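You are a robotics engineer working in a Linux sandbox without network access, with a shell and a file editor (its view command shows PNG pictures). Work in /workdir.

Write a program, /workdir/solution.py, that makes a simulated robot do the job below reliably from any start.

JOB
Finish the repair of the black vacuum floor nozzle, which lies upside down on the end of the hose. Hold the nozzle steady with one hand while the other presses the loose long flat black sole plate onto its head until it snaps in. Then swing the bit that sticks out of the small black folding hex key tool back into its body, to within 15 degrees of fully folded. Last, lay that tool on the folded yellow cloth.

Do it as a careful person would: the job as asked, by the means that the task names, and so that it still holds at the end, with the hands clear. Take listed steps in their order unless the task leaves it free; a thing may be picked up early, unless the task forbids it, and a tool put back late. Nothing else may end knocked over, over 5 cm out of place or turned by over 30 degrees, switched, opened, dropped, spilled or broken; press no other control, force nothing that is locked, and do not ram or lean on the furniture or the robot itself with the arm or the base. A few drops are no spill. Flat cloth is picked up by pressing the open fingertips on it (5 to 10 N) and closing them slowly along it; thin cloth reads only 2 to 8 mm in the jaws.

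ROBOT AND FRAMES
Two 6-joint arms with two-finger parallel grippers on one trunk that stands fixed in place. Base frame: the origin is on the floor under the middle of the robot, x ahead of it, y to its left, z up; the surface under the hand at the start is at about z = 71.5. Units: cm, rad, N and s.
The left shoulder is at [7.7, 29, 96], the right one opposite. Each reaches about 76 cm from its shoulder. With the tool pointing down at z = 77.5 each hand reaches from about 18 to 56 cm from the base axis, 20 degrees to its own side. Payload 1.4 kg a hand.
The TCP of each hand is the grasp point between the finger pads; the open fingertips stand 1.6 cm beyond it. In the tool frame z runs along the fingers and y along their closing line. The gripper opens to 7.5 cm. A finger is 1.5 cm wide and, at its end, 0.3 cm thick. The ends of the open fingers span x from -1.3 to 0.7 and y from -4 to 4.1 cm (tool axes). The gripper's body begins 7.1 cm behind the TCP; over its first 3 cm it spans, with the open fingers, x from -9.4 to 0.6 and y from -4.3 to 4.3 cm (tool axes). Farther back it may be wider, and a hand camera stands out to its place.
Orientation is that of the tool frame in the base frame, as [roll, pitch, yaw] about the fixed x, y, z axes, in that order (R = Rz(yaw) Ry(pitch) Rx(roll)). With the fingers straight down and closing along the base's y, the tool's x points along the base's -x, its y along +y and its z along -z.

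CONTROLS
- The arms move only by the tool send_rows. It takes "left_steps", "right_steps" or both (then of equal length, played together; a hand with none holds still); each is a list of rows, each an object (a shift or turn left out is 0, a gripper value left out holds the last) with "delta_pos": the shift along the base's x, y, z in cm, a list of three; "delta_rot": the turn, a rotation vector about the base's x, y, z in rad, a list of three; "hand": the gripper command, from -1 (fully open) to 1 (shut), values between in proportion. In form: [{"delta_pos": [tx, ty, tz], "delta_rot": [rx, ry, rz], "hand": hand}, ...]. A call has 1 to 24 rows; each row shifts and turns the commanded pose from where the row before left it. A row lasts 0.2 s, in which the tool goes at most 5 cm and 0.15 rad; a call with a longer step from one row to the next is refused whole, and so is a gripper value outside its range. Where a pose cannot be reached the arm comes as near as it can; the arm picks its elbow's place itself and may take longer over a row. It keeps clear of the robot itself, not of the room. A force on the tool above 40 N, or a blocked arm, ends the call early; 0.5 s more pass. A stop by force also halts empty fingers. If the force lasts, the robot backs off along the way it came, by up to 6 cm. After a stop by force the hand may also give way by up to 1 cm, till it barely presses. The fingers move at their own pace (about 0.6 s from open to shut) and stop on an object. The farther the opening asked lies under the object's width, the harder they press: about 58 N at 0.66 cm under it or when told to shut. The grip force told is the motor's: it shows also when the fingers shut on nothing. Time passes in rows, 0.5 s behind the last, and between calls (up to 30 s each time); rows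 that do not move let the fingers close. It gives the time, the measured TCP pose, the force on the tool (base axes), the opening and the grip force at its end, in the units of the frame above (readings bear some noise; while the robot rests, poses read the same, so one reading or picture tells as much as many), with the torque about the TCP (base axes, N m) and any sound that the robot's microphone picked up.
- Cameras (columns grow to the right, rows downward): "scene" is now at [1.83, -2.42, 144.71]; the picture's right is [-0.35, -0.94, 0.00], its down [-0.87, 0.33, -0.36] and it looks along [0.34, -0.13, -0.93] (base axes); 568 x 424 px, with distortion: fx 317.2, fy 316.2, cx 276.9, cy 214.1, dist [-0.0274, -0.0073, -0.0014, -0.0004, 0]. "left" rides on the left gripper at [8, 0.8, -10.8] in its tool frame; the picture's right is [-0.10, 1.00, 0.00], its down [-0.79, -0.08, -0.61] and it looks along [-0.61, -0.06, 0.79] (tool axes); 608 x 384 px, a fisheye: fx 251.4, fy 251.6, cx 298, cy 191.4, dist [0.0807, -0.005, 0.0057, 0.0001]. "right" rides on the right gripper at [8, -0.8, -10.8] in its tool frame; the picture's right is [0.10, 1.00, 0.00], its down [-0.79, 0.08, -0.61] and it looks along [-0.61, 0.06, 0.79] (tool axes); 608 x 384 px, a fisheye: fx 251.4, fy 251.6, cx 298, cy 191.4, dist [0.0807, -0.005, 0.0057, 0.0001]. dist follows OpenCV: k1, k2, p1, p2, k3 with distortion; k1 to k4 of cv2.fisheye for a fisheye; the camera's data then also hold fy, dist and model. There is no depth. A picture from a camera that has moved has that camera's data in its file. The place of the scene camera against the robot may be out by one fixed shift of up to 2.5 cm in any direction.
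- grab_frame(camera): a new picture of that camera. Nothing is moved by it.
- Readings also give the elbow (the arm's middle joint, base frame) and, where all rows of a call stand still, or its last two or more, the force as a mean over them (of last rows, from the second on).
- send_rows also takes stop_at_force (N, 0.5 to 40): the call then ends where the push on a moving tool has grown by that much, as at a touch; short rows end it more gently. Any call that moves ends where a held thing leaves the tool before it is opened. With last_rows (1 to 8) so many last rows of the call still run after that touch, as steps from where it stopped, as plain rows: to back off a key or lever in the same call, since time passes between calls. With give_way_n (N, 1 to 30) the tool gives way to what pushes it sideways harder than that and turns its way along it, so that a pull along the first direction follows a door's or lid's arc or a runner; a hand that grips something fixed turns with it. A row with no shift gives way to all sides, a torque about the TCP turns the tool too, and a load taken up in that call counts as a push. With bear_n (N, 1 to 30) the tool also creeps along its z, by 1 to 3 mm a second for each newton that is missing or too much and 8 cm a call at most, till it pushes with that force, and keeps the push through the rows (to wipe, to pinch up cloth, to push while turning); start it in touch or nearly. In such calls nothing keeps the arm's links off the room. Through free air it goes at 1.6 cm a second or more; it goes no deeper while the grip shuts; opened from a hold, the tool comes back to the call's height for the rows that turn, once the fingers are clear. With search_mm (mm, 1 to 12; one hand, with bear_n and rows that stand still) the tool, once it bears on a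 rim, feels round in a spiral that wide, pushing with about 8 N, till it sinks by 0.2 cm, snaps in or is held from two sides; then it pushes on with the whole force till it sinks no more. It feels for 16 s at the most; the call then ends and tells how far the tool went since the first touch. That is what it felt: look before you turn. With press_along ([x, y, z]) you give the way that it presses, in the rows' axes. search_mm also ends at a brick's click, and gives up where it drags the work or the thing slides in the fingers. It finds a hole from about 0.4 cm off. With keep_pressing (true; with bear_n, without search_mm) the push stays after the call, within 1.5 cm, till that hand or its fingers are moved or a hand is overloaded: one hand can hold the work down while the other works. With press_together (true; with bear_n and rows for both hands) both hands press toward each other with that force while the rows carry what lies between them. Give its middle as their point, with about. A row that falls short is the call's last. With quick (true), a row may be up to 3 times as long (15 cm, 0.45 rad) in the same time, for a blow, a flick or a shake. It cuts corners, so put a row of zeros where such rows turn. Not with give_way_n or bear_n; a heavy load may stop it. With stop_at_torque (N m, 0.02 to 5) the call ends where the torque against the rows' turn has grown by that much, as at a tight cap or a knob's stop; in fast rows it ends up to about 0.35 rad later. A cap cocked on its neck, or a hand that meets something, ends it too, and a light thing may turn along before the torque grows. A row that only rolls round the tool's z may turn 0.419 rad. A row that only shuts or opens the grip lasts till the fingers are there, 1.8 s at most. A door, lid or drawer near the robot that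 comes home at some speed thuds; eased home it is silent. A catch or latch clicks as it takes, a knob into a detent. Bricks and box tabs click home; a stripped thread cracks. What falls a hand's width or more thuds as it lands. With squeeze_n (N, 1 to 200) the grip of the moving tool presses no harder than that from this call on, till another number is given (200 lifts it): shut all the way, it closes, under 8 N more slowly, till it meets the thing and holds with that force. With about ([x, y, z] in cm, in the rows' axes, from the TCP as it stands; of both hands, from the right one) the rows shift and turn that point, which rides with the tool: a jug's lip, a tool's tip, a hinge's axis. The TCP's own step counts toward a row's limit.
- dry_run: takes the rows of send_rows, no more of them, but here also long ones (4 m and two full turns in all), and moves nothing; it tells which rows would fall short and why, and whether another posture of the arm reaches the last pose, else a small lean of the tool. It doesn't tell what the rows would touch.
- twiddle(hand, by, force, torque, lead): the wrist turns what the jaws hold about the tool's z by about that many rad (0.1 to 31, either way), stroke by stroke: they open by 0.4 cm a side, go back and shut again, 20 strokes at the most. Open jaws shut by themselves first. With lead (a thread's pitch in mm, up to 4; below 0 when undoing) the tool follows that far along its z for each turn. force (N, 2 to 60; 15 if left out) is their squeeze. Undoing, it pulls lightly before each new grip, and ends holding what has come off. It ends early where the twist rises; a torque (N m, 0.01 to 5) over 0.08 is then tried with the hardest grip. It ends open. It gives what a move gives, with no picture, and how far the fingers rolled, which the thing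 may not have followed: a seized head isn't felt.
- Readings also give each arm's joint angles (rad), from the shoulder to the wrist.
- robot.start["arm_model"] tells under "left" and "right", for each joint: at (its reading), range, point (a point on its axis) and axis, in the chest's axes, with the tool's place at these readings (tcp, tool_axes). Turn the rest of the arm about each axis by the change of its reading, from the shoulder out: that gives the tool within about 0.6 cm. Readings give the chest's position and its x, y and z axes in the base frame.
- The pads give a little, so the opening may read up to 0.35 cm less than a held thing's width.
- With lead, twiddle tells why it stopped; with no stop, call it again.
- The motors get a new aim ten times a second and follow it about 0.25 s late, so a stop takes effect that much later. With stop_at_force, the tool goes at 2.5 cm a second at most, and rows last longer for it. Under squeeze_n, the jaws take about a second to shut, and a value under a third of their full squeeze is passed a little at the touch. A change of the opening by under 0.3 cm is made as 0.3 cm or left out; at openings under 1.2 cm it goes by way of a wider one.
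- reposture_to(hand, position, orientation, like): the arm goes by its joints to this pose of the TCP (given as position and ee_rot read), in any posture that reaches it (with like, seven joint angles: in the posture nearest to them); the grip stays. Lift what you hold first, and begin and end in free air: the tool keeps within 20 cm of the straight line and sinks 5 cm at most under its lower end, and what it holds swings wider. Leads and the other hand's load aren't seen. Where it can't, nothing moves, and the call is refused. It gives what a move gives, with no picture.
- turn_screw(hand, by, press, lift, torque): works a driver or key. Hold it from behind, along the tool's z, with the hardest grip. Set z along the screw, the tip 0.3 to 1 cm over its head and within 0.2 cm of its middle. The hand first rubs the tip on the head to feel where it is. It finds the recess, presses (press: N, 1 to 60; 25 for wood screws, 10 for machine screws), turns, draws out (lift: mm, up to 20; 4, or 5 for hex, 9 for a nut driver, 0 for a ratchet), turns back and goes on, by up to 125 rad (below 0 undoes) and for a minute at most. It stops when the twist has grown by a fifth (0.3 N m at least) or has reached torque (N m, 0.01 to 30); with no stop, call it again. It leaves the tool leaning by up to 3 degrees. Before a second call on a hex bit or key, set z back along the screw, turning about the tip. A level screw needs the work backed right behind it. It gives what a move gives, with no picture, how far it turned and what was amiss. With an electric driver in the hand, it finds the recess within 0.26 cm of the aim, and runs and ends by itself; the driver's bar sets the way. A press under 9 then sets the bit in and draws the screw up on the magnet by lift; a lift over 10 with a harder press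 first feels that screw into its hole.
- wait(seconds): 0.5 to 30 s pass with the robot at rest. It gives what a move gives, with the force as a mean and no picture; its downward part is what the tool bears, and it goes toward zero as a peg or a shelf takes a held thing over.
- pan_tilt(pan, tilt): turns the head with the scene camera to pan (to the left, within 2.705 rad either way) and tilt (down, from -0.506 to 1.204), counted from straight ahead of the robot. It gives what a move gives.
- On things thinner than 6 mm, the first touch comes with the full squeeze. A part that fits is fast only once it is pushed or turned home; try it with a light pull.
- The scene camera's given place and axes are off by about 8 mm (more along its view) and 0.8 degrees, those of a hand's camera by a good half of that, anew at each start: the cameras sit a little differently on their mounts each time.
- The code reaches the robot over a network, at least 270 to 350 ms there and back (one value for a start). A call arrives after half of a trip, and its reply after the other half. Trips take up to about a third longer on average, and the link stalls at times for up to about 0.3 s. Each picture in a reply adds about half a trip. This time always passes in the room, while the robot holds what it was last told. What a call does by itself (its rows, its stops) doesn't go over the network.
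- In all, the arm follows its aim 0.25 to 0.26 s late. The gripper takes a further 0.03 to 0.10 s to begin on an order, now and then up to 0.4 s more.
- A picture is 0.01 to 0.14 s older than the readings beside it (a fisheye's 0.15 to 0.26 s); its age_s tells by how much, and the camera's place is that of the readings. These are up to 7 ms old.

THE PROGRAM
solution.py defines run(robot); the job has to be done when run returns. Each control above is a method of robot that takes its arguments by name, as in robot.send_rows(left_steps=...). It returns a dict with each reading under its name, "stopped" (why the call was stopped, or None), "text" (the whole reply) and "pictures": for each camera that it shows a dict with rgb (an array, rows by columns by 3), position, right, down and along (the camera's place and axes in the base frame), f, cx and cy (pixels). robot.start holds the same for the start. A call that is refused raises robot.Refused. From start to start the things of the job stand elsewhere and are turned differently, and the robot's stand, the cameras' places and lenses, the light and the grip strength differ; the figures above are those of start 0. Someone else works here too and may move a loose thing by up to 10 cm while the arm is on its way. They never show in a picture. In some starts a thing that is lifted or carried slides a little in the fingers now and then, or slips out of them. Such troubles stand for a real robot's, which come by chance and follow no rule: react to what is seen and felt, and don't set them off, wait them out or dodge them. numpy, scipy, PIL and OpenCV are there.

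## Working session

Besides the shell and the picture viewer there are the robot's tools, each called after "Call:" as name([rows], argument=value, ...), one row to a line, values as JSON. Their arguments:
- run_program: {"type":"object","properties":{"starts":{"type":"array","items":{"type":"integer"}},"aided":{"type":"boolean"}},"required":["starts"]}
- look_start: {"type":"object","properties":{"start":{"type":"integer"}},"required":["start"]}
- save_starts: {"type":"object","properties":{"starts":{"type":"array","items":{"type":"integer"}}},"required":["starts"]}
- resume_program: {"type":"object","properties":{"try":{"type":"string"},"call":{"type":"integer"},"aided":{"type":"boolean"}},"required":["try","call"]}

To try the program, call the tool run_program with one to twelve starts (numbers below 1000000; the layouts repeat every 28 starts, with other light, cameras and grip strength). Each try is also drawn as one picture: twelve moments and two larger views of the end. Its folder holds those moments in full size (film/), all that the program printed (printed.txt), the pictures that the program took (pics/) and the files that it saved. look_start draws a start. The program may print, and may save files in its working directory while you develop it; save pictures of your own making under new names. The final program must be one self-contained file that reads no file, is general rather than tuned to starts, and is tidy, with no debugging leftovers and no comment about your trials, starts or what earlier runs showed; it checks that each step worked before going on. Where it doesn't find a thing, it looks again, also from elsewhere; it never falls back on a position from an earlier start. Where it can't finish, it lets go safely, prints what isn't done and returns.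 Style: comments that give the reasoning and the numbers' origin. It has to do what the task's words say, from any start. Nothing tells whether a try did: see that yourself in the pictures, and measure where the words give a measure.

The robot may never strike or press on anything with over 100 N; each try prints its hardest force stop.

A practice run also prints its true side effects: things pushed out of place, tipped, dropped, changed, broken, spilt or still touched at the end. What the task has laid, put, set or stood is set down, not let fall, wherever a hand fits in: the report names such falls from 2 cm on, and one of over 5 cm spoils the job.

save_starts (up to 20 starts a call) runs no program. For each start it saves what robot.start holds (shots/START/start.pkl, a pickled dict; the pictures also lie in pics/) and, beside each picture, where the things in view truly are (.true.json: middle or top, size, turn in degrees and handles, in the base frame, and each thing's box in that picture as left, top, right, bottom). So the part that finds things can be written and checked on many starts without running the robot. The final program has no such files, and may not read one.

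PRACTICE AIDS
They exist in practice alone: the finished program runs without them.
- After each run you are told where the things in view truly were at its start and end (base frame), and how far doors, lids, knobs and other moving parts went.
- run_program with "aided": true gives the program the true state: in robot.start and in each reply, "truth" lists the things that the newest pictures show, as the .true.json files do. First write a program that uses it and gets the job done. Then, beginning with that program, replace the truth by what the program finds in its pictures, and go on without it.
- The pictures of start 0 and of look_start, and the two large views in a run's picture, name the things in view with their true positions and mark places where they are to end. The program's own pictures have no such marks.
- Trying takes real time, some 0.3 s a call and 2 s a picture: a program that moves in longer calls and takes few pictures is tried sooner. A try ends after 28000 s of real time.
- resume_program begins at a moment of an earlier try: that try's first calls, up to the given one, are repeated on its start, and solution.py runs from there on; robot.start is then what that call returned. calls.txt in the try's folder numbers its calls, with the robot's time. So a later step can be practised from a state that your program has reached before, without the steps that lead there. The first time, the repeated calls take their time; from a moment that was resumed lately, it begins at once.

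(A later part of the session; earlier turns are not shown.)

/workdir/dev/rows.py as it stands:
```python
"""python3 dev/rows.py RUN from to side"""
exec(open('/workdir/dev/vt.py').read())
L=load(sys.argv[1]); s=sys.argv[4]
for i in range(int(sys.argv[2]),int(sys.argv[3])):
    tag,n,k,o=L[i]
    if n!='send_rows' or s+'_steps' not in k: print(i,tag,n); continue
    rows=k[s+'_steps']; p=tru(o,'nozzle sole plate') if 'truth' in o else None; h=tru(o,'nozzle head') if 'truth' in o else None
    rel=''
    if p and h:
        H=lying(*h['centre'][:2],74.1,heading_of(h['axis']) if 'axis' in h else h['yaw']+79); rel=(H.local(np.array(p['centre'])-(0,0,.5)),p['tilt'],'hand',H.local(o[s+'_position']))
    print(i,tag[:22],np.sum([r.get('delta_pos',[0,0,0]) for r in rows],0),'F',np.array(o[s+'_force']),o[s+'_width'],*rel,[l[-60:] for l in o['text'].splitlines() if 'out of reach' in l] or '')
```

```bash
cd /workdir && cat src/30_shapes.py src/50_find.py
```

```text
# ---------------------------------------------------------------- shapes
# Each thing is a list of convex parts, given by their corners and measured from
# pictures and grip readings. Its frame has x along its length and z up.

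def slab(length, width, z, corner=0.0, middle=(0.0, 0.0)):
    """The corners of a level rectangle, rounded by the given radius."""
    arc = np.radians([0, 45, 90] if corner else [45])
    quarter = [length / 2 - corner, width / 2 - corner] + corner * np.c_[np.cos(arc), np.sin(arc)]
    ring = np.vstack([quarter * signs for signs in ((1, 1), (1, -1), (-1, 1), (-1, -1))]) + middle
    return np.c_[ring, np.full(len(ring), z)]


def rod(start, end, radius):
    """The corners of a level cylinder."""
    across = yawed(heading_of(np.subtract(end, start)))[:, 1]
    angles = np.linspace(0, 2 * np.pi, 16, endpoint=False)[:, None]
    ring = radius * (np.cos(angles) * across + np.sin(angles) * UP)
    return np.vstack([ring + start, ring + end])


# height: of the frame's origin over the table; level: the height at which its footprint shows best.
Shape = namedtuple("Shape", "name parts height level")

# The nozzle's origin is the middle of the face that takes the plate; the neck leaves toward -y.
NOZZLE = Shape("nozzle", [
    np.vstack([slab(26.2, 6.0, -2.0, 0.3), slab(27.0, 7.36, 0.05, 0.83), slab(25.0, 6.65, 0.35)]),  # head
    np.vstack([slab(7.75, 2.85, z, middle=(0, -5.55)) for z in (-1.6, 1.55)]),  # wheel block
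    rod((4.0, -5.8, 0.3), (5.0, -5.8, 0.3), 1.53), rod((-4.0, -5.8, 0.3), (-5.0, -5.8, 0.3), 1.53),
    rod((0, -7.0, -0.6), (0, -11.3, -0.6), 1.95), rod((0, -11.3, -0.6), (-1.5, -16.0, -0.6), 1.95)], 2.6, 2.0)

HEAD = NOZZLE._replace(parts=NOZZLE.parts[:4])  # what shows of it while the other hand holds the neck

# The plate's origin is the middle of its underside, so that it is home at the nozzle's origin.
PLATE = Shape("sole plate", [np.array([(x, y, z) for x in (-13.12, 13.12) for y, z in (
    (-2.75, 0), (-2.78, 0.93), (2.4, 0.88), (2.73, 0.41), (2.75, 0))])], 0.0, 0.6)
HOLE, STRIPS = np.array([-11.75, -0.17]), np.array([-0.1, 1.25])  # marks on its top: a screw hole, the red strips' middle
COVERED_HEAD = HEAD._replace(parts=HEAD.parts + PLATE.parts)

# The hex key tool: two cheeks, tallest in the middle, and the folded keys between; the bit leaves toward +x.
CHEEK = np.array([(x, y, z) for x, half in ((-4.02, 0.75), (-1.4, 1.02), (1.4, 1.02), (4.02, 0.75))
                  for y in (1.45, 1.95) for z in (-half, half)])
TOOL = Shape("hex key tool", [CHEEK, CHEEK * (1, -1, 1),
                              np.vstack([slab(7.4, 3.0, z) for z in (-0.25, 0.25)])], 1.1, 1.3)

CLOTH = Shape("cloth", [slab(15.0, 15.0, 0.0)], 2.0, 2.0)

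# The fully open fingers in the tool frame, as far as their outline shows: the pad, and the wedge behind it.
FINGER = np.array([(x, JAW_SPAN / 2 + y, z) for z, back, front, thick in (
    (1.6, -0.1, 0.4, 0.05), (0.3, -1.46, 0.4, 0.43), (-4.5, -4.43, 0.63, 2.09))
    for x, y in ((back, 0), (front, 0), (front, thick))])
FINGERS = Shape("fingers", [part * (1, side, 1) for side in (1, -1) for part in (FINGER[:6], FINGER[3:])], 0.0, 0.0)


def gripper_parts(width):
    """The two fingers and the body, in the tool frame, a little oversize."""
    finger = np.array([(x, width / 2 + y, z) for z, xs, ys in ((1.9, (-0.7, 0.7), (-0.3, 0.5)),
                                                               (-5.5, (-5.0, 0.7), (-0.3, 3.6)))
                       for x in xs for y in ys])
    return [finger, finger * (1, -1, 1), np.vstack([slab(10.2, 9.4, z, middle=(-4.3, 0)) for z in (-6.9, -12)])]


# ---------------------------------------------------------------- finding things

WORKPLACE = lying(48, 0, TABLE, 0), 40  # middle and radius of all that the hands can get at
RIGHT_SIDE = lying(46, -18, TABLE, 0), 30  # the same for the right hand alone
AHEAD = (-0.05, 1.0)  # the head's pan and tilt that show the whole workplace


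def put_back(arm):
    """Set what the hand still holds down at its haven, and let go."""
    if np.linalg.norm((arm.pose.p - arm.haven.p)[:2]) > 2 or np.linalg.norm(turn_between(arm.pose.R, arm.haven.R)) > 0.5:
        arm.rise(TABLE + 7 - arm.pose.p[2])
        arm.travel(Pose(np.r_[arm.haven.p[:2], TABLE + 7], arm.haven.R), rest=0)
    arm.go(arm.haven, step=1)
    arm.open(min(arm.width + 1, JAW_SPAN))  # no wider, as a finger may stand in a slot or beside a wheel


def park(arm):
    """Let go safely, and take the hand out to its own side, clear of the table and the scene camera's view."""
    if arm.haven and arm.width > 1:
        put_back(arm)
    side = np.sign(arm.points[0][1])
    parked = Pose(np.array([28, 42 * side, 96.0]), pointing(20 * side))
    if np.linalg.norm(arm.pose.p - parked.p) > 3:
        arm.rise(TABLE + 11 - arm.pose.p[2])
        arm.retake_aim()
        arm.travel(parked, rest=0)


def calibrate(arm):
    """A hand's camera may sit a centimetre off its given place; where the fingers show in its picture tells how.

    The hand turns between pictures, so that each stretch of their outline has something red behind it once.
    """
    arm.open()
    start, backdrop = arm.aim, 0
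    for heading in -np.sign(start.p[1]) * np.array([0, 30, 60]):
        arm.go(Pose(start.p, yawed(heading) @ start.R), rest=2)
        view = arm.look()
        view.ground = backdrop = np.maximum(backdrop, view.ground)
    view.free[:] = 1
    fingers, = view.fit([(FINGERS, view.hand)], np.eye(3), doubt=(0.3, 0.3, 0.3, 1, 0.1))
    print('camera', arm.side, round(fingers.score, 2), -view.hand.local(fingers.pose.p))  #D
    if fingers.score > 0.35:  # 0.6 at best, as the rest of the outline lies inside the gripper's
        arm.camera_shift -= view.hand.local(fingers.pose.p)
    arm.go(start)


def survey(hand, shape, region=WORKPLACE):
    """Find a thing roughly: with the scene camera turned this way and that, or with the hand's from high up.

    Each time that a find turns out wrong, the search begins with another view.
    """
    rig = hand.rig
    side = np.sign(hand.points[0][1])
    views = [("scene", AHEAD), ("hand", (43, 10 * side)), ("scene", (-0.5, 1.0)), ("hand", (40, 22 * side)),
             ("scene", (0.4, 1.0)), ("scene", (-0.05, 0.7))]
    for k in range(len(views)):
        camera, where = views[(k + rig.misses[shape.name]) % len(views)]
        if camera == "scene":
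            view = rig.scan(*where)
        else:
            hand.travel(Pose(np.array([*where, 95.0]), pointing(0, 15)))
            view = hand.look()
            park(hand)
        found = view.find(NOZZLE, *WORKPLACE, headings=range(0, 360, 5))
        if shape is PLATE and not found:  # the head would be taken for it
            continue
        if shape is not NOZZLE:  # from afar, pieces of the hose fit the tool's outline up to 0.58
            rest = view.without(NOZZLE, found) if found else view
            found = rest.find(shape, *region, least=0.6 if shape is TOOL else GOOD_FIT)
        if found:
            note('scene' if camera == 'scene' else 'high', found, shape.name)  #D
            return found
    raise Trouble(f"the {shape.name} is not to be seen")


def first_in_reach(arm, poses, way=lambda pose: (pose,)):
    """The first of these poses for which the hand gets to all the poses of way(pose)."""
    for pose in poses:
        if arm.solve(pose) is not None and arm.reaches(*way(pose)):
            return pose
    raise Trouble(f"the {arm.side} hand cannot reach {np.round(pose.p)}")


def stance(arm, sighting, position, heading, tilts):
    """The hand at a place in a thing's frame, with the first of these tilts that lets it get there."""
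    return first_in_reach(arm, (sighting.hand(position, pointing(heading, tilt)) for tilt in tilts))


def near(heading, spread=15):
    return heading + np.arange(-spread, spread + 1, 5)


def facing(sighting, heading):
    """An outline is the same turned end for end; this is the sighting that points nearest to the heading."""
    flip = 180 * (abs(wrapped(sighting.pose.heading - heading)) > 90)
    return sighting._replace(pose=sighting.pose @ lying(0, 0, 0, flip))


def sight(arm, view, shape, guess, radius, **options):
    found = view.find(shape, guess, radius, arm.twist, **options)
    if not found:
        arm.rig.misses[shape.name] += 1
        raise Trouble(f"the {arm.side} hand does not see the {shape.name} near {np.round(guess.p)}")
    arm.twist = found.twist
    return found


def track(arm, view, things):
    """Follow things, pairs of shape and last sighting, into a nearer view of the same hand."""
    found = view.fit([(shape, last.pose) for shape, last in things], things[0][1].twist)
    if found[0].score < GOOD_FIT:
        note('lost', found[0], things[0][0].name)  #D
        raise Trouble(f"the {things[0][0].name} is no longer where the {arm.side} hand saw it")
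    arm.twist = found[0].twist
    return found
```

```bash
cd /workdir && cat src/70_tool.py src/80_cloth.py; cat dev/r7.py dev/res.py dev/mkres.py
```

```text
# ---------------------------------------------------------------- step 2: the bit

PIVOT, BIT = 3.3, 4.3  # the bit's hinge lies this far from the tool's middle; the bit's length
BRIDGE = 0.7  # height over the tool's middle of the flat back between its cheeks
TOOL_OPENING = 6.0  # 1 cm to spare on each side, yet narrow enough to fit in beside the nozzle
CARRY = 4.3  # the tool's underside then clears the nozzle's head, and a slip is no hard fall
GRIP_HEIGHT = TIP - TOOL.height  # of the TCP over the tool's middle, with the fingertips on the table
FOLD_GRIP = Pose(np.array([-0.7, 0, GRIP_HEIGHT]), pointing(0, 32))  # from the tail, so that the hand can pitch far
FLIP_GRIP = Pose(np.array([-2.0, 0, GRIP_HEIGHT]), pointing(0, 42))
PLAIN_GRIPS = [Pose(GRIP_HEIGHT * UP, pointing(heading, tilt)) for tilt in (20, 30, 36) for heading in (0, 180)]


def can_hold(hand, grip, *places):
    """Whether the hand, with this grip, gets down to the tool at each of these places and up again."""
    return hand.reaches(*(place.hand(grip.p + height * UP, grip.R) for place in places for height in (CARRY + 1, 0)))


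def look_at_tool(hand, guess):
    """Sight the tool from above, its x along the bit; gives it, whether the bit sticks out and whether it lies overturned.

    Where the bit is faint, or the fingers or a dark thing could hide it, it looks again from another side.
    """
    hand.open(TOOL_OPENING)
    for swing in (0, 0, -40, 40):
        outward = Sighting(lying(*guess, hand.outward(guess) + swing), hand.twist, 0)
        aside = (0, 4, -4)[hand.rig.misses[TOOL.name] % 3]  # after a miss, another viewpoint
        hand.travel(stance(hand, outward, (-2, aside, 10), 0, (20, 30, 40, 50)))
        view = hand.look()
        tool = sight(hand, view, TOOL, outward.pose, 13)
        guess = tool.pose.p
        contrasts, visible = zip(*(view.rod_contrast(tool, (4.5 * end, 0, 0), (6.8 * end, 0, 0)) for end in (1, -1)))
        sticks_out = max(contrasts) > 0.14  # the bit gives 0.2 to 1, less the more it mirrors the wood; bare wood under 0.1
        note('tool', tool, 'hex key tool'); print('   bit', np.array(contrasts), visible, view.overturned(tool))  #D
        if max(contrasts) > 0.2 or max(contrasts) < 0.1 and all(visible):
            break
    return facing(tool, tool.pose.heading + 180 * np.argmax(contrasts)), sticks_out, view.overturned(tool)


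def last_look(hand, tool, hover):
    """Check on the tool from just above it, which also takes out the errors of the hand's readings."""
    hand.travel(hover)
    tool, = track(hand, hand.look(), [(TOOL, tool)])
    note('near', tool, 'hex key tool')  #D
    return tool


def grasp_tool(hand, tool, grip):
    """Take the tool by its cheeks, with the fingertips on the table; gives it as last seen, at the height felt."""
    tool = last_look(hand, tool, tool.hand(grip.p + 4.9 * UP, grip.R))
    hand.settle(tool.hand(grip.p + 2.6 * UP, grip.R), within=0.3)
    touching = hand.poise(tool.hand(*grip), 1.0, within=0.15)  # pictures tell the height only to 0.8 cm
    hand.go(hand.pressing(4, touching), step=1)
    felt = tool.pose.local(hand.pose.p)[2] - GRIP_HEIGHT
    print('   felt', tool.pose.local(hand.pose.p) - grip.p, hand.read('force'))  #D
    if abs(hand.shut(60) - 4.05) > 0.3:  # the tool is 4.1 wide
        raise Trouble(f"the jaws read {hand.width:.1f} cm on the hex key tool")
    return tool._replace(pose=tool.pose.shifted(felt * UP))


def carry_tool(hand, place, grip):
    """Lift the held tool and bring it over a place. Once it slides it may drop next, so then it must be taken anew."""
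    gripped = hand.look()

    def check_hold():
        if hand.look().has_slid(gripped, grip):
            raise Slip("the hex key tool has slid in the fingers")

    hand.rise(TABLE + CARRY + TOOL.height + GRIP_HEIGHT - hand.pose.p[2])
    check_hold()
    down = place.hand(*grip)
    hand.travel(down.shifted(UP * (hand.aim.p[2] - down.p[2])))
    hand.haven = down
    check_hold()


def set_down(hand, place, grip):
    """Lower the held tool till it bears lightly on what is under it, and let go."""
    touching = hand.poise(place.hand(*grip), 0.9, within=0.25)
    if hand.read("force")[2] < 5:  # else it bears already, as friction alone reads 3 at most here
        hand.go(hand.pressing(3, touching), step=0.7)
    bit('setdown')  #D
    hand.open(TOOL_OPENING)
    hand.rise(4.5)


def fold_way(spot):
    """Hand poses that fold the bit on the table and leave the tool lying flat at a spot.

    The bit swings in through the tool's underside. So the tool is stood nose down on the bit's
    tip, and is then led forward and down over that tip, which the table's friction holds.
    Flat on the table, the hinge is 0.95 over the tip: the bit is then 13 degrees from fully folded.
    """
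    tip = np.array([PIVOT - BIT * np.cos(np.radians(13)), 0, 0.15 - TOOL.height])
    way = []
    for bit, body in ((85, 85), (98, 85), (112, 83), (126, 78), (140, 69), (155, 57), (166, 45), (166, 22), (167, 0)):
        bit_axis, tool_axes = (turn([0, np.radians(slope), 0]) for slope in (bit, body))
        tool = Pose(tip - BIT * bit_axis[:, 0] - PIVOT * tool_axes[:, 0], tool_axes)
        way.append(spot.hand(*(tool @ FOLD_GRIP)))
    return way


def flip_way(spot):
    """Hand poses that right an overturned tool: stood on the bit's tip, it is led over that tip and pivots in the jaws.

    From just past upright on, the bit bears against its stop. The hand pitches back only as its body nears the table.
    """
    length = PIVOT + BIT - FLIP_GRIP.p[0]
    tip = np.array([-6, 0, 0.15 - TOOL.height])  # so the tip and the tool's last place are both near the spot
    way = []
    for body, tilt in ((97, -55), (107, -55), (117, -55), (127, -50), (137, -42), (147, -33), (157, -24), (166, -15), (174, -5)):
        middle = tip - length * turn([0, np.radians(body), 0])[:, 0]
        way.append(spot.hand(middle - GRIP_HEIGHT * pointing(0, tilt + 42)[:, 2], pointing(0, tilt)))
    return way


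# pushes: on the table at each pose of the way, firmer at first to make sure of the tip's hold.
Motion = namedtuple("Motion", "grip way pushes squeeze")
FOLD = Motion(FOLD_GRIP, fold_way, (6, 6, 5, 4, 3, 3, 3, 3, 3), 60)
FLIP = Motion(FLIP_GRIP, flip_way, (4, 4, 3, 3, 3, 2, 2, 2, 2), 4)


def fold_spot(hand, tool, scene, rough, motion):
    """The roomiest place near the tool where the hand can make that motion.

    The hand can pitch so far only up to 49 cm from its shoulder, and heading 94 to 98 degrees off the line from there.
    """
    floor_room, head_room = (scene.room(rough, cloth_counts) for cloth_counts in (True, False))
    steps = np.arange(-22, 22.5)
    x, y, off = (values.ravel() for values in np.meshgrid(steps, steps, (94, 98, -94, -98)))
    places = tool.pose.p + np.c_[x, y, 0 * x]
    radial = (places - hand.points[0]).T
    headings = heading_of(radial) + off
    ahead = np.c_[np.cos(np.radians(headings)), np.sin(np.radians(headings)), 0 * x]
    fingers = np.minimum(floor_room(places + 2.5 * ahead), floor_room(places - 2.5 * ahead))  # open, they need 3.5
    body = np.minimum(head_room(places + 9 * ahead), head_room(places + 13 * ahead))  # it dips to 5 cm over the table
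    tip = floor_room(places + (PIVOT + BIT) * ahead)
    radius = np.hypot(*radial[:2])
    merit = (np.minimum(fingers, 5.5) + 0.5 * np.minimum(body, 6) + 0.3 * np.minimum(tip, 2)
             + 0.3 * ahead @ tool.pose.R[:, 0] - 0.05 * np.hypot(x, y) - 0.2 * np.maximum(radius - 45, 0))
    roomy = [k for k in np.argsort(-merit) if radius[k] < 49 and fingers[k] > 3.5]
    for k in roomy[:360:3]:
        spot = tool._replace(pose=lying(*places[k], headings[k]))
        way = motion.way(spot)
        if hand.reaches(spot.hand(*motion.grip).shifted(5 * UP), way[0].shifted(3 * UP), way[3], way[-1]):
            print('   spot', places[k], round(spot.pose.heading), off[k], np.array([fingers[k], body[k], tip[k], radius[k]]), roomy.index(k))  #D
            return spot
    raise Trouble("there is no room on the table to fold the bit")


def touch_bridge(hand, tool, force):
    """Press the shut fingertips on the middle of the tool's back; gives the aim at which they barely touch."""
    heading = hand.outward(tool.pose.p) - tool.pose.heading
    hover = stance(hand, tool, (0, 0, BRIDGE + TIP + 3), heading, (10, 18, 26, 32, 38, 45))
    tool = last_look(hand, tool, hover)
    touch = Pose(tool.pose.p + (BRIDGE + TIP) * UP, hover.R)
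    hand.shut(60)
    touching = hand.poise(touch, 0.7)
    hand.go(hand.pressing(force, touching), step=1.2, rest=2)
    print('   bridge', hand.pose.p - touch.p, hand.read('force'))  #D
    if np.linalg.norm(hand.pose.p - touch.p) > 1.2:
        hand.go(touching.shifted(UP))
        raise Trouble("the fingertips did not land on the hex key tool's back")
    return touching


def draw_nearer(hand, tool, room):
    """Drag a tool that lies too far out for any grip toward the shoulder, by the clearest way; gives its new place."""
    body = tool.pose.at([(x, 0, 0) for x in (-2.5, 0, 2.5, 5.5)])
    options = []
    for heading in hand.outward(tool.pose.p) + np.arange(135, 226, 15):
        for length in range(4, 21, 2):
            shift = length * yawed(heading)[:, 0]
            nearer = tool._replace(pose=tool.pose.shifted(shift * (length - 3) / length))  # 3 cm to spare
            if any(hand.solve(nearer.hand(*grip)) is not None for grip in PLAIN_GRIPS[:4]):
                tightest = min(room(body + share * shift).min() for share in (0.4, 0.7, 1))
                options.append((min(tightest, 4) - 0.1 * length, shift.tolist()))
                break
    if not options:
        raise Trouble("the hex key tool is out of reach")
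    shift = np.array(max(options)[1])
    print('   drag', shift, max(options)[0])  #D
    touching = touch_bridge(hand, tool, 6)
    hand.follow([hand.pressing(6, touching.shifted(share * shift)) for share in (0.33, 0.66, 1)], step=0.8)
    hand.go(touching.shifted(shift), rest=0)
    hand.rise(4)
    return tool.pose.p + shift


def lead_over_tip(hand, spot, motion):
    """Make one of those motions with a light push on the table, and let go of the tool as it lies."""
    way, pushes = motion.way(spot), motion.pushes
    hand.rise((way[0].p[2] + 2.5 - hand.pose.p[2]) / 2)  # so the bit's tip keeps 2 cm over the table as it swings down
    bit('high')  #D
    hand.travel(way[0].shifted(2.5 * UP), rest=0)
    bit('pitched')  #D
    hand.settle(way[0].shifted(1.4 * UP), within=0.2)  # a twist of 6 degrees moves the tip by up to 0.9
    lead = Pose(hand.aim.p - way[0].p - 1.4 * UP, hand.aim.R @ way[0].R.T)  # what sag and friction take up
    way = [Pose(pose.p + lead.p, lead.R @ pose.R) for pose in way]
    bit('start')  #D
    hand.go(hand.pressing(pushes[0], way[0]), step=0.8)
    print('   tip', hand.pose.p - way[0].p + lead.p, hand.read('force'), hand.aim.p - way[0].p)  #D
    if hand.pose.p[2] < way[0].p[2] - lead.p[2] - 1.5:  # this push alone takes a free hand down by over 2
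        raise Trouble("the bit's tip does not meet the table")
    hand.follow([hand.pressing(push, pose) for push, pose in zip(pushes, way)], step=0.8, squeeze_n=motion.squeeze)
    bit('flat')  #D
    hand.open(TOOL_OPENING)
    hand.rise(4.5)
    bit('released')  #D


def fold_bit(rig):
    """Fold the bit against the table, then press the tool flat on it."""
    hand = rig.right
    rough = survey(hand, TOOL, RIGHT_SIDE)
    scene = rig.scan(*AHEAD)
    place = rough.pose.p
    for _ in range(7):
        tool, sticks_out, overturned = look_at_tool(hand, place)
        if not sticks_out:
            hand.go(touch_bridge(hand, tool, 12), rest=0)
            bit('fingertip')  #D
            return
        motion = FLIP if overturned else FOLD
        grips = [grip for grip in [motion.grip] + PLAIN_GRIPS if can_hold(hand, grip, tool)]
        if not grips:
            place = draw_nearer(hand, tool, scene.room(rough.pose, True))
            continue
        spot = fold_spot(hand, tool, scene, rough.pose, motion)
        grip = next((grip for grip in grips if can_hold(hand, grip, spot)), grips[0])
        tool = grasp_tool(hand, tool, grip)
        spot = tool._replace(pose=lying(*spot.pose.p[:2], tool.pose.p[2], spot.pose.heading))
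        carry_tool(hand, spot, grip)
        if grip is motion.grip:
            lead_over_tip(hand, spot, motion)
        else:  # here it can be taken from the tail
            set_down(hand, spot, grip)
        place = spot.pose.p
    raise Trouble("the bit still sticks out")

# ---------------------------------------------------------------- step 3: onto the cloth

def on_cloth(hand, cloth, tool, grip):
    """The place for the tool in the middle of the cloth, turned so that the hand points away from its shoulder."""
    for swing in (0, 45, -45, 90, -90):
        heading = hand.outward(cloth.pose.p) + swing - heading_of(grip.R[:, 2])
        place = tool._replace(pose=lying(*cloth.pose.p[:2], TABLE + CLOTH.height + TOOL.height, heading))
        if can_hold(hand, grip, place):
            return place
    raise Trouble("the cloth is out of reach")


def lay_tool(rig):
    """Lay the tool in the middle of the cloth."""
    hand = rig.right
    cloth = survey(hand, CLOTH)
    rough = survey(hand, TOOL, RIGHT_SIDE)
    scene = rig.scan(*AHEAD)
    place = rough.pose.p
    for _ in range(5):
        tool, sticks_out, _ = look_at_tool(hand, place)
        if sticks_out:
            raise Undone("the bit sticks out again")
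        if np.abs(cloth.pose.local(tool.pose.p)[:2]).max() < 3:  # all of it is then on the cloth
            return
        grip = next((grip for grip in PLAIN_GRIPS if can_hold(hand, grip, tool)), None)
        if grip is None:
            place = draw_nearer(hand, tool, scene.room(rough.pose, False))
            continue
        tool = grasp_tool(hand, tool, grip)
        for _ in range(3):  # the cloth may have been moved meanwhile
            goal = on_cloth(hand, cloth, tool, grip)
            carry_tool(hand, goal, grip)
            cloth = sight(hand, hand.look(), CLOTH, cloth.pose, 13)
            note('cloth', cloth, 'cloth')  #D
            if np.linalg.norm((cloth.pose.p - goal.pose.p)[:2]) < 3:
                break
        goal = goal._replace(pose=Pose(np.r_[cloth.pose.p[:2], goal.pose.p[2]], goal.pose.R))
        set_down(hand, goal, grip)
        place = goal.pose.p
    raise Trouble("the hex key tool does not lie on the cloth")


def dev_run(robot):
    rig,head=resumed(robot); hand=rig.left
    def state(tag):
        hand.look(); rel(tag); print('     tilt',TRUTH['nozzle sole plate']['tilt'],'width',hand.width,'hand',head.pose.local(hand.pose.p),hand.read('force'))
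    for name,along,yc,opening,lean in (('band',-6,-0.6,3.4,0),('rear+groove',-6,-1.0,4.2,0),('hole',-1.5,-1.0,4.2,0),('band mid',-1.5,-0.6,3.4,0),('edges',-6,0,6.15,0),('edges -3',-6,0,6.15,-3)):
        print('=====',name)
        try:
            head,offset=plate_offset(hand,head)
            plate=head._replace(pose=head.pose@offset)
            pose=first_in_reach(hand,(plate.hand((along,yc,TIP+0.5),turn([np.radians(lean),0,0])@pointing(0,t)) for t in (12,20,28,34)))
            hand.open(opening); hand.travel(pose.shifted(2.5*UP),rest=0)
            touching=hand.poise(pose,0.9,within=0.12)
            hand.go(hand.pressing(5,touching),step=1); state('landed')
            hand.shut(50); state('shut')
            try:
                hand.rise(1.5); state('lifted')
                hand.go(touching,step=1); state('down')
            except Trouble as t: print('   ',t)
            with suppress(Trouble): hand.open(hand.width+0.7)
            hand.rise(3); hand.retake_aim()
        except Trouble as t: print('   TROUBLE',t); hand.rise(3); hand.retake_aim()

def resumed(robot):
    rig=Rig(robot)
    rig.left.camera_shift=np.array([0.53, 0.31, -0.21]); rig.right.camera_shift=np.array([-0.4, -0.17, 0.28])
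    head=Sighting(Pose(np.array([53.83566364915459, 6.2450402101473, 74.05510234157259]),np.array([[0.5745002125522546, 0.8185044323505, 0.0], [-0.8185044323504999, 0.5745002125522546, 0.0], [0.0, 0.0, 0.9999999999999999]])),np.array([[0.9996655374753991, -0.00019423939319423758, 0.025860693244377723], [0.0005867391901641036, 0.9998847454989269, -0.015170743411864536], [-0.025854765927085795, 0.015180842848934211, 0.9995504354905016]]),1)
    rig.left.twist=head.twist; rig.left.retake_aim(); rig.right.haven=rig.right.aim
    return rig,head
"""python3 dev/mkres.py RUN call -> dev/res.py with the head sighting and camera shifts at that call"""
exec(open('/workdir/dev/vn.py').read())
run,call=sys.argv[1],int(sys.argv[2]); L=load(run)
n=[x for x in notes(run) if x[2]=='nozzle' and x[1] in('top','bare') and x[0]<=call+1][-1]
open('/workdir/dev/res.py','w').write(f'''
def resumed(robot):
    rig=Rig(robot)
    rig.left.camera_shift=np.array({CS['left'].tolist()}); rig.right.camera_shift=np.array({CS['right'].tolist()})
    head=Sighting(Pose(np.array({n[3][0].tolist()}),np.array({n[3][1].tolist()})),np.array({n[4].tolist()}),1)
    rig.left.twist=head.twist; rig.left.retake_aim(); rig.right.haven=rig.right.aim
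    return rig,head
''')
print([ (i,L[i][0],L[i][1]) for i in range(call-1,call+2)])
```

```bash
cd /workdir && cat src/40_vision.py; python3 dev/rows.py 060_start5001 55 72 left
```

```text
# ---------------------------------------------------------------- vision

GOOD_FIT = 0.45  # share of an outline that must lie on edges; true ones give over 0.55, clutter about 0.3


class Sighting(namedtuple("Sighting", "pose twist score")):
    """Where a thing is, upright, as reckoned from the hand's read position.

    The hand is truly turned by "twist" (a few degrees) from how it reads. Errors
    of the read position go into the pose, and so cancel when the same hand goes there.
    """

    def hand(self, position, orientation):
        """The hand pose to ask for, given in the thing's frame."""
        wanted = self.pose @ Pose(np.asarray(position, float), orientation)
        return Pose(wanted.p, self.twist.T @ wanted.R)


class View:
    """A picture with its camera. The table is red wood, and all parts are black or steel."""

    def __init__(self, picture, shift, hand=None, width=None):
        self.lens = picture
        axes = np.array([picture["right"], picture["down"], picture["along"]], float).T
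        self.camera = Pose(picture["position"] + shift, Rotation.from_matrix(axes).as_matrix())
        self.hand = hand or self.camera
        self.rgb = cv2.GaussianBlur(np.asarray(picture["rgb"], np.float32), (0, 0), 0.7)
        self.free = np.ones(self.rgb.shape[:2], np.float32)  # 0 where the picture tells nothing
        if hand:
            rows, columns = np.indices(self.free.shape)
            self.free[np.hypot(columns - picture["cx"], rows - picture["cy"]) > 290] = 0  # fisheye's rim
            for part in gripper_parts(width):
                self.hide(hand.at(part))
        # Red minus green is near 0 on black, grey and glare alike, and stays up on wood in shadow.
        red, green, blue = self.rgb.transpose(2, 0, 1)
        woody = (red > 1.2 * green) & (green > 0.9 * blue) & (red > 40) & (self.free > 0)
        self.wood_colour = np.median(self.rgb[woody], axis=0) if woody.any() else np.array([130, 75, 60])
        self.wood = np.tanh((red - green) / (0.7 * (self.wood_colour[0] - self.wood_colour[1])))
        self.yellow = np.clip(((green - blue) / (green + blue + 20) - 0.2) / 0.15, 0, 1)  # wood stays under 0.2
        self.ground = np.maximum(self.wood, self.yellow)  # what a part may lie on

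    def hide(self, corners, twist=np.eye(3)):
        """Blank out a convex body; the lens bends its edges, so points along them count too."""
        shares = np.linspace(0, 1, 6)[:, None, None, None]
        points = (shares * corners[:, None] + (1 - shares) * corners[None]).reshape(-1, 3)
        cv2.fillConvexPoly(self.free, cv2.convexHull(self.pixels(points, twist).astype(np.int32)), 0)

    def without(self, shape, sighting):
        """This view with a known thing blanked out, so that it is not taken for another."""
        rest = copy.copy(self)
        rest.free = self.free.copy()
        for part in shape.parts:
            rest.hide(sighting.pose.at(part), sighting.twist)
        return rest

    def eye(self, twist):
        """The camera's true pose if the hand is turned by twist from its reading."""
        return Pose(self.hand.p + twist @ (self.camera.p - self.hand.p), twist @ self.camera.R)

    def pixels(self, points, twist=np.eye(3)):
        x, y, z = np.moveaxis(self.eye(twist).local(points), -1, 0)
        k = self.lens["dist"]
        if self.lens["model"] == "fisheye":
            radius = np.hypot(x, y) + 1e-9
            angle = np.minimum(np.arctan2(radius, z), 1.6)
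            scale = angle * np.polyval([k[3], k[2], k[1], k[0], 1], angle ** 2) / radius
            x, y = x * scale, y * scale
        else:
            x, y = x / np.maximum(z, 1e-3), y / np.maximum(z, 1e-3)
            r2 = np.minimum(x * x + y * y, 3)
            scale = np.polyval([k[4], k[1], k[0], 1], r2)
            x, y = (x * scale + 2 * k[2] * x * y + k[3] * (r2 + 2 * x * x),
                    y * scale + 2 * k[3] * x * y + k[2] * (r2 + 2 * y * y))
        return np.stack([self.lens["f"] * x + self.lens["cx"], self.lens["fy"] * y + self.lens["cy"]], -1)

    @staticmethod
    def sample(image, pixels):
        return cv2.remap(image, pixels.astype(np.float32), None, cv2.INTER_LINEAR)

    def outline(self, parts, twist, spacing):
        """Points on the silhouette of convex parts, and for each a point just outside it.

        Everything lies below the camera, so hulls are taken on a level plane, where edges stay straight.
        """
        eye = self.eye(twist).p

        def flat(points):
            return ((points - eye)[:, :2] / np.maximum(eye[2] - points[:, 2:], 0.2)).astype(np.float32)

        rings = [part[cv2.convexHull(flat(part), returnPoints=False)[:, 0]] for part in parts]
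        points, outside, owners = [], [], []
        for owner, ring in enumerate(rings):
            edges = np.roll(ring, -1, axis=0) - ring
            lengths = np.linalg.norm(edges, axis=1)
            ends = np.cumsum(lengths)
            along = np.arange(spacing / 2, ends[-1], spacing)
            index = np.searchsorted(ends, along)
            on = ring[index] + edges[index] * (1 - (ends[index] - along) / lengths[index])[:, None]
            normal = np.cross(on - eye, edges[index])
            points.append(on)
            outside.append(on + 0.1 * normal / np.linalg.norm(normal, axis=1, keepdims=True))
            owners.append(np.full(len(on), owner))
        points, outside, owners = map(np.concatenate, (points, outside, owners))
        beyond = flat(points + 3 * (outside - points))
        covered = np.zeros(len(points), bool)
        for owner, ring in enumerate(rings):
            corners = flat(ring)
            edges, offsets = np.roll(corners, -1, axis=0) - corners, beyond[:, None] - corners
            sides = edges[:, 0] * offsets[..., 1] - edges[:, 1] * offsets[..., 0]
            covered |= (sides > 0).all(axis=1) & (owners != owner)
        return points[~covered], outside[~covered], owners[~covered]

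    def edges(self, pixels, normals, reach):
        """Along each normal: the offset (px) of the best step from thing to table, and its strength."""
        offsets = np.arange(-reach - 2, reach + 2.1, 0.5)
        lines = pixels[:, None] + offsets[:, None] * normals[:, None]
        values, free = self.sample(self.ground, lines), self.sample(self.free, lines) > 0.99
        steps = (values[:, 6:] + values[:, 5:-1] - values[:, :-6] - values[:, 1:-5]) / 2
        steps *= free[:, 6:] & free[:, :-6]
        offsets = offsets[3:-3]
        best = (steps * (1 - 0.3 * (offsets / reach) ** 2))[:, 1:-1].argmax(axis=1) + 1
        before, peak, after = (steps[np.arange(len(best)), best + k] for k in (-1, 0, 1))
        fine = np.clip(0.25 * (after - before) / np.maximum(2 * peak - before - after, 1e-3), -0.5, 0.5)
        return offsets[best] + fine, peak, free[:, len(offsets) // 2 + 3]

    def fit(self, things, twist, doubt=(3, 3, 3, 1.5, 10)):
        """Pull the silhouettes of things, pairs of shape and pose, onto the picture's edges.

        The unknowns are the hand's twist, one shift in height, and each thing's place and heading.
        doubt tells how far the given values may be off: the twist about the first thing's three axes,
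        the height, and that thing's heading.
        """
        sigma = np.r_[np.radians(doubt[:3]), doubt[3], np.tile([10, 10, 0.3], len(things))]
        sigma[6] = np.radians(doubt[4])
        spacing = max(np.ptp(things[0][0].parts[0][:, 0]) / 50, 0.25)
        thing_of_part = np.array([k for k, (shape, _) in enumerate(things) for _ in shape.parts])
        table = things[0][1].p[2] - things[0][0].height  # they all lie on one table

        def state(x):
            poses = [Pose(np.r_[pose.p[:2] + (dx, dy), table + shape.height + x[3]], turn(spin * UP) @ pose.R)
                     for (shape, pose), (dx, dy, spin) in zip(things, x[4:].reshape(-1, 3))]
            return poses, turn(things[0][1].R @ x[:3]) @ twist

        x = np.zeros(len(sigma))
        scale = self.lens["f"] / np.linalg.norm(things[0][1].p - self.camera.p)  # px a cm
        for reach in np.geomspace(min(2 * scale, 20), 3, 6).round().tolist() + [3]:  # edges are sought within 2 cm at first
            poses, now = state(x)
            parts = [pose.at(part) for (shape, _), pose in zip(things, poses) for part in shape.parts]
            points, outside, part = self.outline(parts, now, spacing)
            owner = thing_of_part[part]
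            if len(points) < 10:
                return [Sighting(pose, twist, 0.0) for _, pose in things]
            pixels = self.pixels(points, now)
            normals = self.pixels(outside, now) - pixels
            normals /= np.linalg.norm(normals, axis=1, keepdims=True) + 1e-9
            offsets, strength, seen = self.edges(pixels, normals, reach)
            targets = pixels + offsets[:, None] * normals
            own = [pose.local(points[owner == k]) for k, pose in enumerate(poses)]
            # Neighbouring points err alike, hence the 0.2. An edge down at the table counts less:
            # there the glossy wall mirrors the wood, and the wood lies in shadow.
            low = (outside - points)[:, 2] < -0.01
            trust = 0.2 * np.clip(strength / 0.4, 0, 1) ** 2 * np.where(low, 0.25, 1)

            def misses(y):
                moved, moved_twist = state(y)
                places = np.vstack([pose.at(its) for pose, its in zip(moved, own)])
                return ((self.pixels(places, moved_twist) - targets) * normals).sum(axis=1)

            for _ in range(3):
                miss = misses(x)
                J = np.transpose([misses(x + 1e-4 * unit) - miss for unit in np.eye(len(x))]) / 1e-4
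                weight = trust / (1 + (3 * miss / reach) ** 2)  # far misses fade out
                x -= np.linalg.solve(J.T @ (weight[:, None] * J) + np.diag(sigma ** -2),
                                     J.T @ (weight * miss) + x / sigma ** 2)
        hits = (np.abs(misses(x)) < np.where(low, 2.5, 1.5)) & (strength > 0.2)
        self.last = (pixels, targets, hits, seen)  #D
        poses, now = state(x)
        return [Sighting(pose, now, hits[owner == k].sum() / max(seen[owner == k].sum(), 0.4 * (owner == k).sum(), 1))
                for k, pose in enumerate(poses)]

    def top_down(self, image, frame, half_size, cell, twist):
        """The picture laid onto a frame's x-y plane (columns along x, rows along y), and the cells' places."""
        xs, ys = (np.arange(-half, half + cell / 2, cell) for half in np.broadcast_to(half_size, 2))
        grid = np.dstack([*np.meshgrid(xs, ys), np.zeros((len(ys), len(xs)))])
        pixels = self.pixels(frame.at(grid), twist)
        return self.sample(image, pixels), self.sample(self.free, pixels), grid

    def candidates(self, shape, centre, radius, twist, headings, count):
        """The poses where the shape's footprint best covers its own colour, with wood all round."""
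        if shape is CLOTH:
            colour, around = self.yellow, 1 - self.yellow
        else:  # black; glare and steel count a little
            colour = np.clip(1 - self.ground, 0, 1) * np.clip(1.9 - self.rgb[..., 1] / self.wood_colour[1], 0.6, 1)
            around = np.clip(self.ground / 0.6, 0, 1)
        cell, size = 0.5, max(np.abs(part[:, :2]).max() for part in shape.parts) * 1.2 + 3
        frame = lying(centre[0], centre[1], TABLE + shape.level, 0)
        maps, free, grid = self.top_down(np.dstack([colour, around]), frame, radius + size, cell, twist)
        maps = maps * free[..., None] + 0.4 * (1 - free[..., None])  # what is hidden speaks neither way
        near = np.linalg.norm(grid, axis=2) <= radius
        middle = int(size / cell)
        found = []
        for heading in headings:
            inside = np.zeros((2 * middle + 1,) * 2, np.uint8)
            for part in shape.parts:
                corners = np.round(16 * ((part @ yawed(heading).T)[:, :2] / cell + middle)).astype(np.int32)
                cv2.fillConvexPoly(inside, cv2.convexHull(corners), 1, shift=4)
            ring = cv2.dilate(inside, np.ones((9, 9))) - cv2.dilate(inside, np.ones((3, 3)))
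            own, clear = (cv2.filter2D(maps[..., k], -1, np.float32(mask) / mask.sum())
                          for k, mask in enumerate((cv2.erode(inside, np.ones((3, 3))), ring)))
            score = near * own * clear ** 2  # squared, as a piece of the hose has half its ring clear
            peaks = np.argwhere((score == cv2.dilate(score, np.ones((13, 13)))) & (score > 0.1))
            found += [(score[r, c], *frame.at(grid[r, c])[:2], heading) for r, c in peaks]
        best = []
        for score, x, y, heading in sorted(found, reverse=True):
            pose = lying(x, y, TABLE + shape.height, heading)
            if len(best) < count and all(np.linalg.norm(pose.p - other.pose.p) > 3 for other in best):
                best.append(Sighting(pose, twist, score))
        return best

    def find(self, shape, guess, radius, twist=np.eye(3), headings=range(0, 180, 5), least=GOOD_FIT, beside=None):
        """The best sighting of a thing at a guessed pose or within radius of it, or None.

        beside is the sole plate's pose in that thing's frame; close by, the two share one outline.
        """
        if shape is CLOTH:  # its colour is like nothing else, and its middle is wanted to a centimetre only
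            return next((one for one in self.candidates(shape, guess.p, radius, twist, range(0, 90, 10), 1)
                         if one.score > 0.25), None)
        # The scene camera sits firmly, but sees the tool so small that its heading is vague at first.
        options = {"doubt": (0.1, 0.1, 0.1, 1, 30)} if self.hand is self.camera else {}
        rough = self.candidates(shape, guess.p, radius, twist, headings, 20 if shape is TOOL else 3)
        poses = [lying(*guess.p[:2], TABLE + shape.height, guess.heading)] + [one.pose for one in rough]
        if shape is TOOL:  # seen from its side it is too plump for the footprint to tell its heading
            poses += [pose @ lying(0, 0, 0, spin) for pose in poses[:4] for spin in range(30, 180, 30)]
        trials = [[(shape, pose)] for pose in poses] + [[(shape, pose), (PLATE, pose @ beside)] for pose in poses if beside]
        found = [self.fit(things, twist, **options)[0] for things in trials]
        close = np.linalg.norm(guess.p - self.camera.p) < 28  # a hand's look from 10 cm up, not a survey
        found = [one for one in found if one.score > least and (shape is not TOOL or self.mottled(one, close))]
        return max(found, key=lambda one: one.score, default=None)

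    def room(self, tool, cloth_counts):
        """A function that gives, for points near the tool, the distance to the nearest other thing.

        The floor is red too, and the table's edge does not show from above. But the hose lies along that
        edge, so only such places count as are within 30 cm of the tool by a way that crosses nothing.
        """
        cell, count = 0.4, 100
        frame = Pose(np.r_[tool.p[:2], TABLE + 1], tool.R)
        # In a warm light white things are reddish too, but by under 0.3 of the wood's share.
        redness = (1 - self.rgb[..., 1] / (self.rgb[..., 0] + 1)) / (1 - self.wood_colour[1] / self.wood_colour[0])
        ground = np.maximum(self.wood * (redness > 0.4), self.yellow)
        maps, _, grid = self.top_down(np.dstack([ground, self.yellow]), frame, cell * count, cell, np.eye(3))
        within = np.uint8((np.abs(grid[..., :2]) < (5.2, 3.2)).all(axis=2))
        bare = within | (cv2.medianBlur(maps[..., 0], 5) > 0.45)  # the median takes out the thin bit
        for k in range(int(26 / cell)):  # crosses and squares in turn make a round spread
            within = cv2.dilate(within, cv2.getStructuringElement((cv2.MORPH_CROSS, cv2.MORPH_RECT)[k % 2], (3, 3))) & bare
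        distance = cell * within * cv2.distanceTransform(bare & ~(cloth_counts & (maps[..., 1] > 0.5)), cv2.DIST_L2, 5)
        return lambda points: self.sample(distance, frame.local(points)[None, :, :2] / cell + count)[0]

    def plate_marks(self, head):
        """The pose in the head's frame of the plate that lies on it, or None.

        Black on black shows no outline, so this goes by the plate's two red strips and its near screw hole.
        """
        cell = 0.05
        face, _, grid = self.top_down(self.rgb, head.pose.shifted(0.9 * UP), (16, 5), cell, head.twist)
        red, green = face[..., 0], face[..., 1]

        def match(image, half_size, pattern, allowed):
            half = np.round(np.array(half_size) / cell).astype(int)
            x, y = np.meshgrid(*(cell * np.arange(-n, n + 1) for n in half))
            scores = cv2.matchTemplate(image, np.float32(pattern(x, y)), cv2.TM_CCOEFF_NORMED)
            places = grid[half[1]:-half[1], half[0]:-half[0], :2]
            best = np.unravel_index((scores * allowed(places)).argmax(), scores.shape)
            return places[best], scores[best]

        strips, strip_score = match((red - green) / (red + green + 20), (4.5, 2.0),
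                                    lambda x, y: (abs(x) < 3.1) & (abs(abs(y) - 1.24) < 0.31), lambda at: 1)
        hole, hole_score = match(np.log(green + 5), (0.6, 0.6), lambda x, y: np.hypot(x, y) > 0.39,
                                 lambda at: (abs(at - strips - (HOLE - STRIPS)) < (0.8, 1.2)).all(axis=2))
        print('   marks', strips, round(strip_score, 2), hole, round(hole_score, 2))  #D
        if min(strip_score, hole_score) > 0.45:
            (along, near_end), middle = hole - HOLE, strips[1] - STRIPS[1]
            return lying(along, middle, 0, heading_of((-HOLE[0], middle - near_end)))
        return None

    def mottled(self, sighting, close):
        """Black with bright steel between, unlike the plug, the brushes, the hose and the steel dish.

        From close by the single keys show too: the fine detail is then over 0.14, on those others 0.1 at most.
        """
        green = self.top_down(self.rgb[..., 1], sighting.pose, (3.8, 1.6), 0.1, sighting.twist)[0]
        dark, bright = np.percentile(green, [10, 95]) / self.wood_colour[1]
        shade = np.log(green + 5)
        detail = np.abs(shade - cv2.GaussianBlur(shade, (0, 0), 3)).mean()
        self.detail = detail  #D
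        return dark < 1.4 and bright > 1.0 and (detail > 0.115 or not close)

    def overturned(self, tool):
        """Whether bright keys show in the tool's middle (a contrast of over 2), where its back is plain (1.1)."""
        green = self.top_down(self.rgb[..., 1], tool.pose.shifted(0.7 * UP), (1.2, 0.9), 0.05, tool.twist)[0]
        dark, bright = np.percentile(green, [35, 95]) + 10
        return bright / dark > 1.7

    def has_slid(self, earlier, grip):
        """Whether the held tool hangs 1 cm or more lower in the fingers than in an earlier view.

        Steel shows best in blue. Only the fine pattern counts, as the light on it changes when the hand turns.
        """
        def pattern(view, sunk):
            frame = view.hand @ grip.inverse() @ lying(0, 0, 0.4 - sunk, 0)
            shade = np.log(view.top_down(view.rgb[..., 2], frame, (4.5, 2.0), 0.1, np.eye(3))[0] + 5)
            return shade - cv2.GaussianBlur(shade, (0, 0), 8)

        before = pattern(earlier, 0)[:, 4:-4]  # shorter, so that it may have shifted lengthwise a little
        stayed, slid = (max(cv2.matchTemplate(pattern(self, sunk), before, cv2.TM_CCOEFF_NORMED).max() for sunk in depths)
                        for depths in ((0, 0.2, 0.4), np.arange(1, 2.3, 0.2)))
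        print('   hold', round(stayed, 2), round(slid, 2))  #D
        return slid > max(stayed + 0.15, 0.3)  # chance matches reach 0.25

    def rod_contrast(self, sighting, start, end):
        """How clearly a thin steel rod shows between two points of a thing's frame, and whether one could show there.

        Steel is grey, and wood and cloth both have more red than blue.
        """
        red, _, blue = self.rgb.transpose(2, 0, 1)
        warmth = (red - blue) / (red + blue + 20) / (
            (self.wood_colour[0] - self.wood_colour[2]) / (self.wood_colour[0] + self.wood_colour[2] + 20))
        line = sighting.pose.at(np.linspace(start, end, 12))
        pixels = self.pixels(line, sighting.twist)
        along = pixels[-1] - pixels[0]
        step = np.array([-along[1], along[0]]) / (np.linalg.norm(along) + 1e-9)
        step *= 0.1 * self.lens["f"] / np.linalg.norm(line.mean(axis=0) - self.eye(sighting.twist).p)  # 1 mm sideways
        strip = pixels[:, None] + np.arange(-12, 13)[:, None] * step
        values = self.sample(warmth, strip) * self.sample(self.free, strip)
        ridge = np.minimum(values[:, :-10], values[:, 10:]) - values[:, 5:-5]
        return np.median(ridge, axis=0).max(), np.percentile(values, 15) > 0.5

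55 place_plate<fit_plate [-2.6  -1.49  0.  ] F [ 9.9 -0.3 -4.1] 5.44 [-1.5   9.58 -1.7 ] 1 hand [-8.95  9.89 -0.31] 
56 rise<place_plate [0.  0.  3.2] F [-0.9  0.6 -1.8] 5.44 [-1.64  9.55  1.2 ] 1 hand [-9.05  9.85  2.53] 
57 rise<place_plate [0.   0.   0.36] F [-0.3  0.5 -2.1] 5.44 [-1.69  9.47  1.5 ] 1 hand [-9.06  9.8   2.87] 
58 place_plate<fit_plate grab_frame
59 settle<let_in [0.  0.  1.1] F [ 4.5 -0.6 -1.9] 5.44 [-1.36  9.96  3.4 ] 3 hand [-8.82 10.11  4.55] 
60 settle<let_in [-0.39  0.02 -0.58] F [-1.5 -0.3 -1.9] 5.44 [-1.67  9.69  3.  ] 1 hand [-9.13  9.82  4.29] 
61 settle<let_in [-6.97 -6.8  -0.32] F [ 5.7 -1.  -2.7] 5.44 [-0.06 -0.08  2.5 ] 1 hand [-7.55  0.08  3.8 ] 
62 settle<poise [ 0.22 -0.04 -0.73] F [0.9 0.5 0.9] 5.44 [0.31 0.28 2.7 ] 3 hand [-7.18  0.39  3.74] 
63 settle<poise [-0.25  0.09 -0.67] F [-3.1  2.2  0.3] 5.44 [0.19 0.11 2.6 ] 2 hand [-7.33  0.33  3.62] 
64 settle<poise [-0.12 -0.   -0.55] F [1.2 0.2 0.4] 5.44 [0.  0.  1.9] 2 hand [-7.44  0.16  3.  ] 
65 settle<let_in [ 0.09 -0.   -0.83] F [-3.6  0.1  1.2] 5.44 [-0.06 -0.08  0.9 ] 1 hand [-7.56  0.18  2.13] 
66 settle<let_in [ 0.14 -0.11  0.04] F [-2.3  0.9  0.8] 5.44 [0.19 0.11 1.1 ] 2 hand [-7.32  0.24  2.18] 
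67 open<let_in [0 0 0] F [-3.4  0.6  0.2] 6.34 [-1.25  0.12 -0.2 ] 0 hand [-7.32  0.26  2.19] 
68 rise<let_in [0.  0.  3.2] F [-0.4 -0.1 -2.3] 6.34 [-1.25  0.12 -0.2 ] 0 hand [-7.28  0.3   4.18] 
69 rise<let_in [0.   0.   1.21] F [-0.5  0.2 -3.1] 6.34 [-1.25  0.12 -0.2 ] 0 hand [-7.13  0.41  5.46] 
70 open<plate_offset [0 0 0] F [ 1.7 -0.8 -2.1] 6.34 [-1.25  0.12 -0.2 ] 0 hand [-7.13  0.41  5.47] 
71 may_follow<reaches dry_run
```

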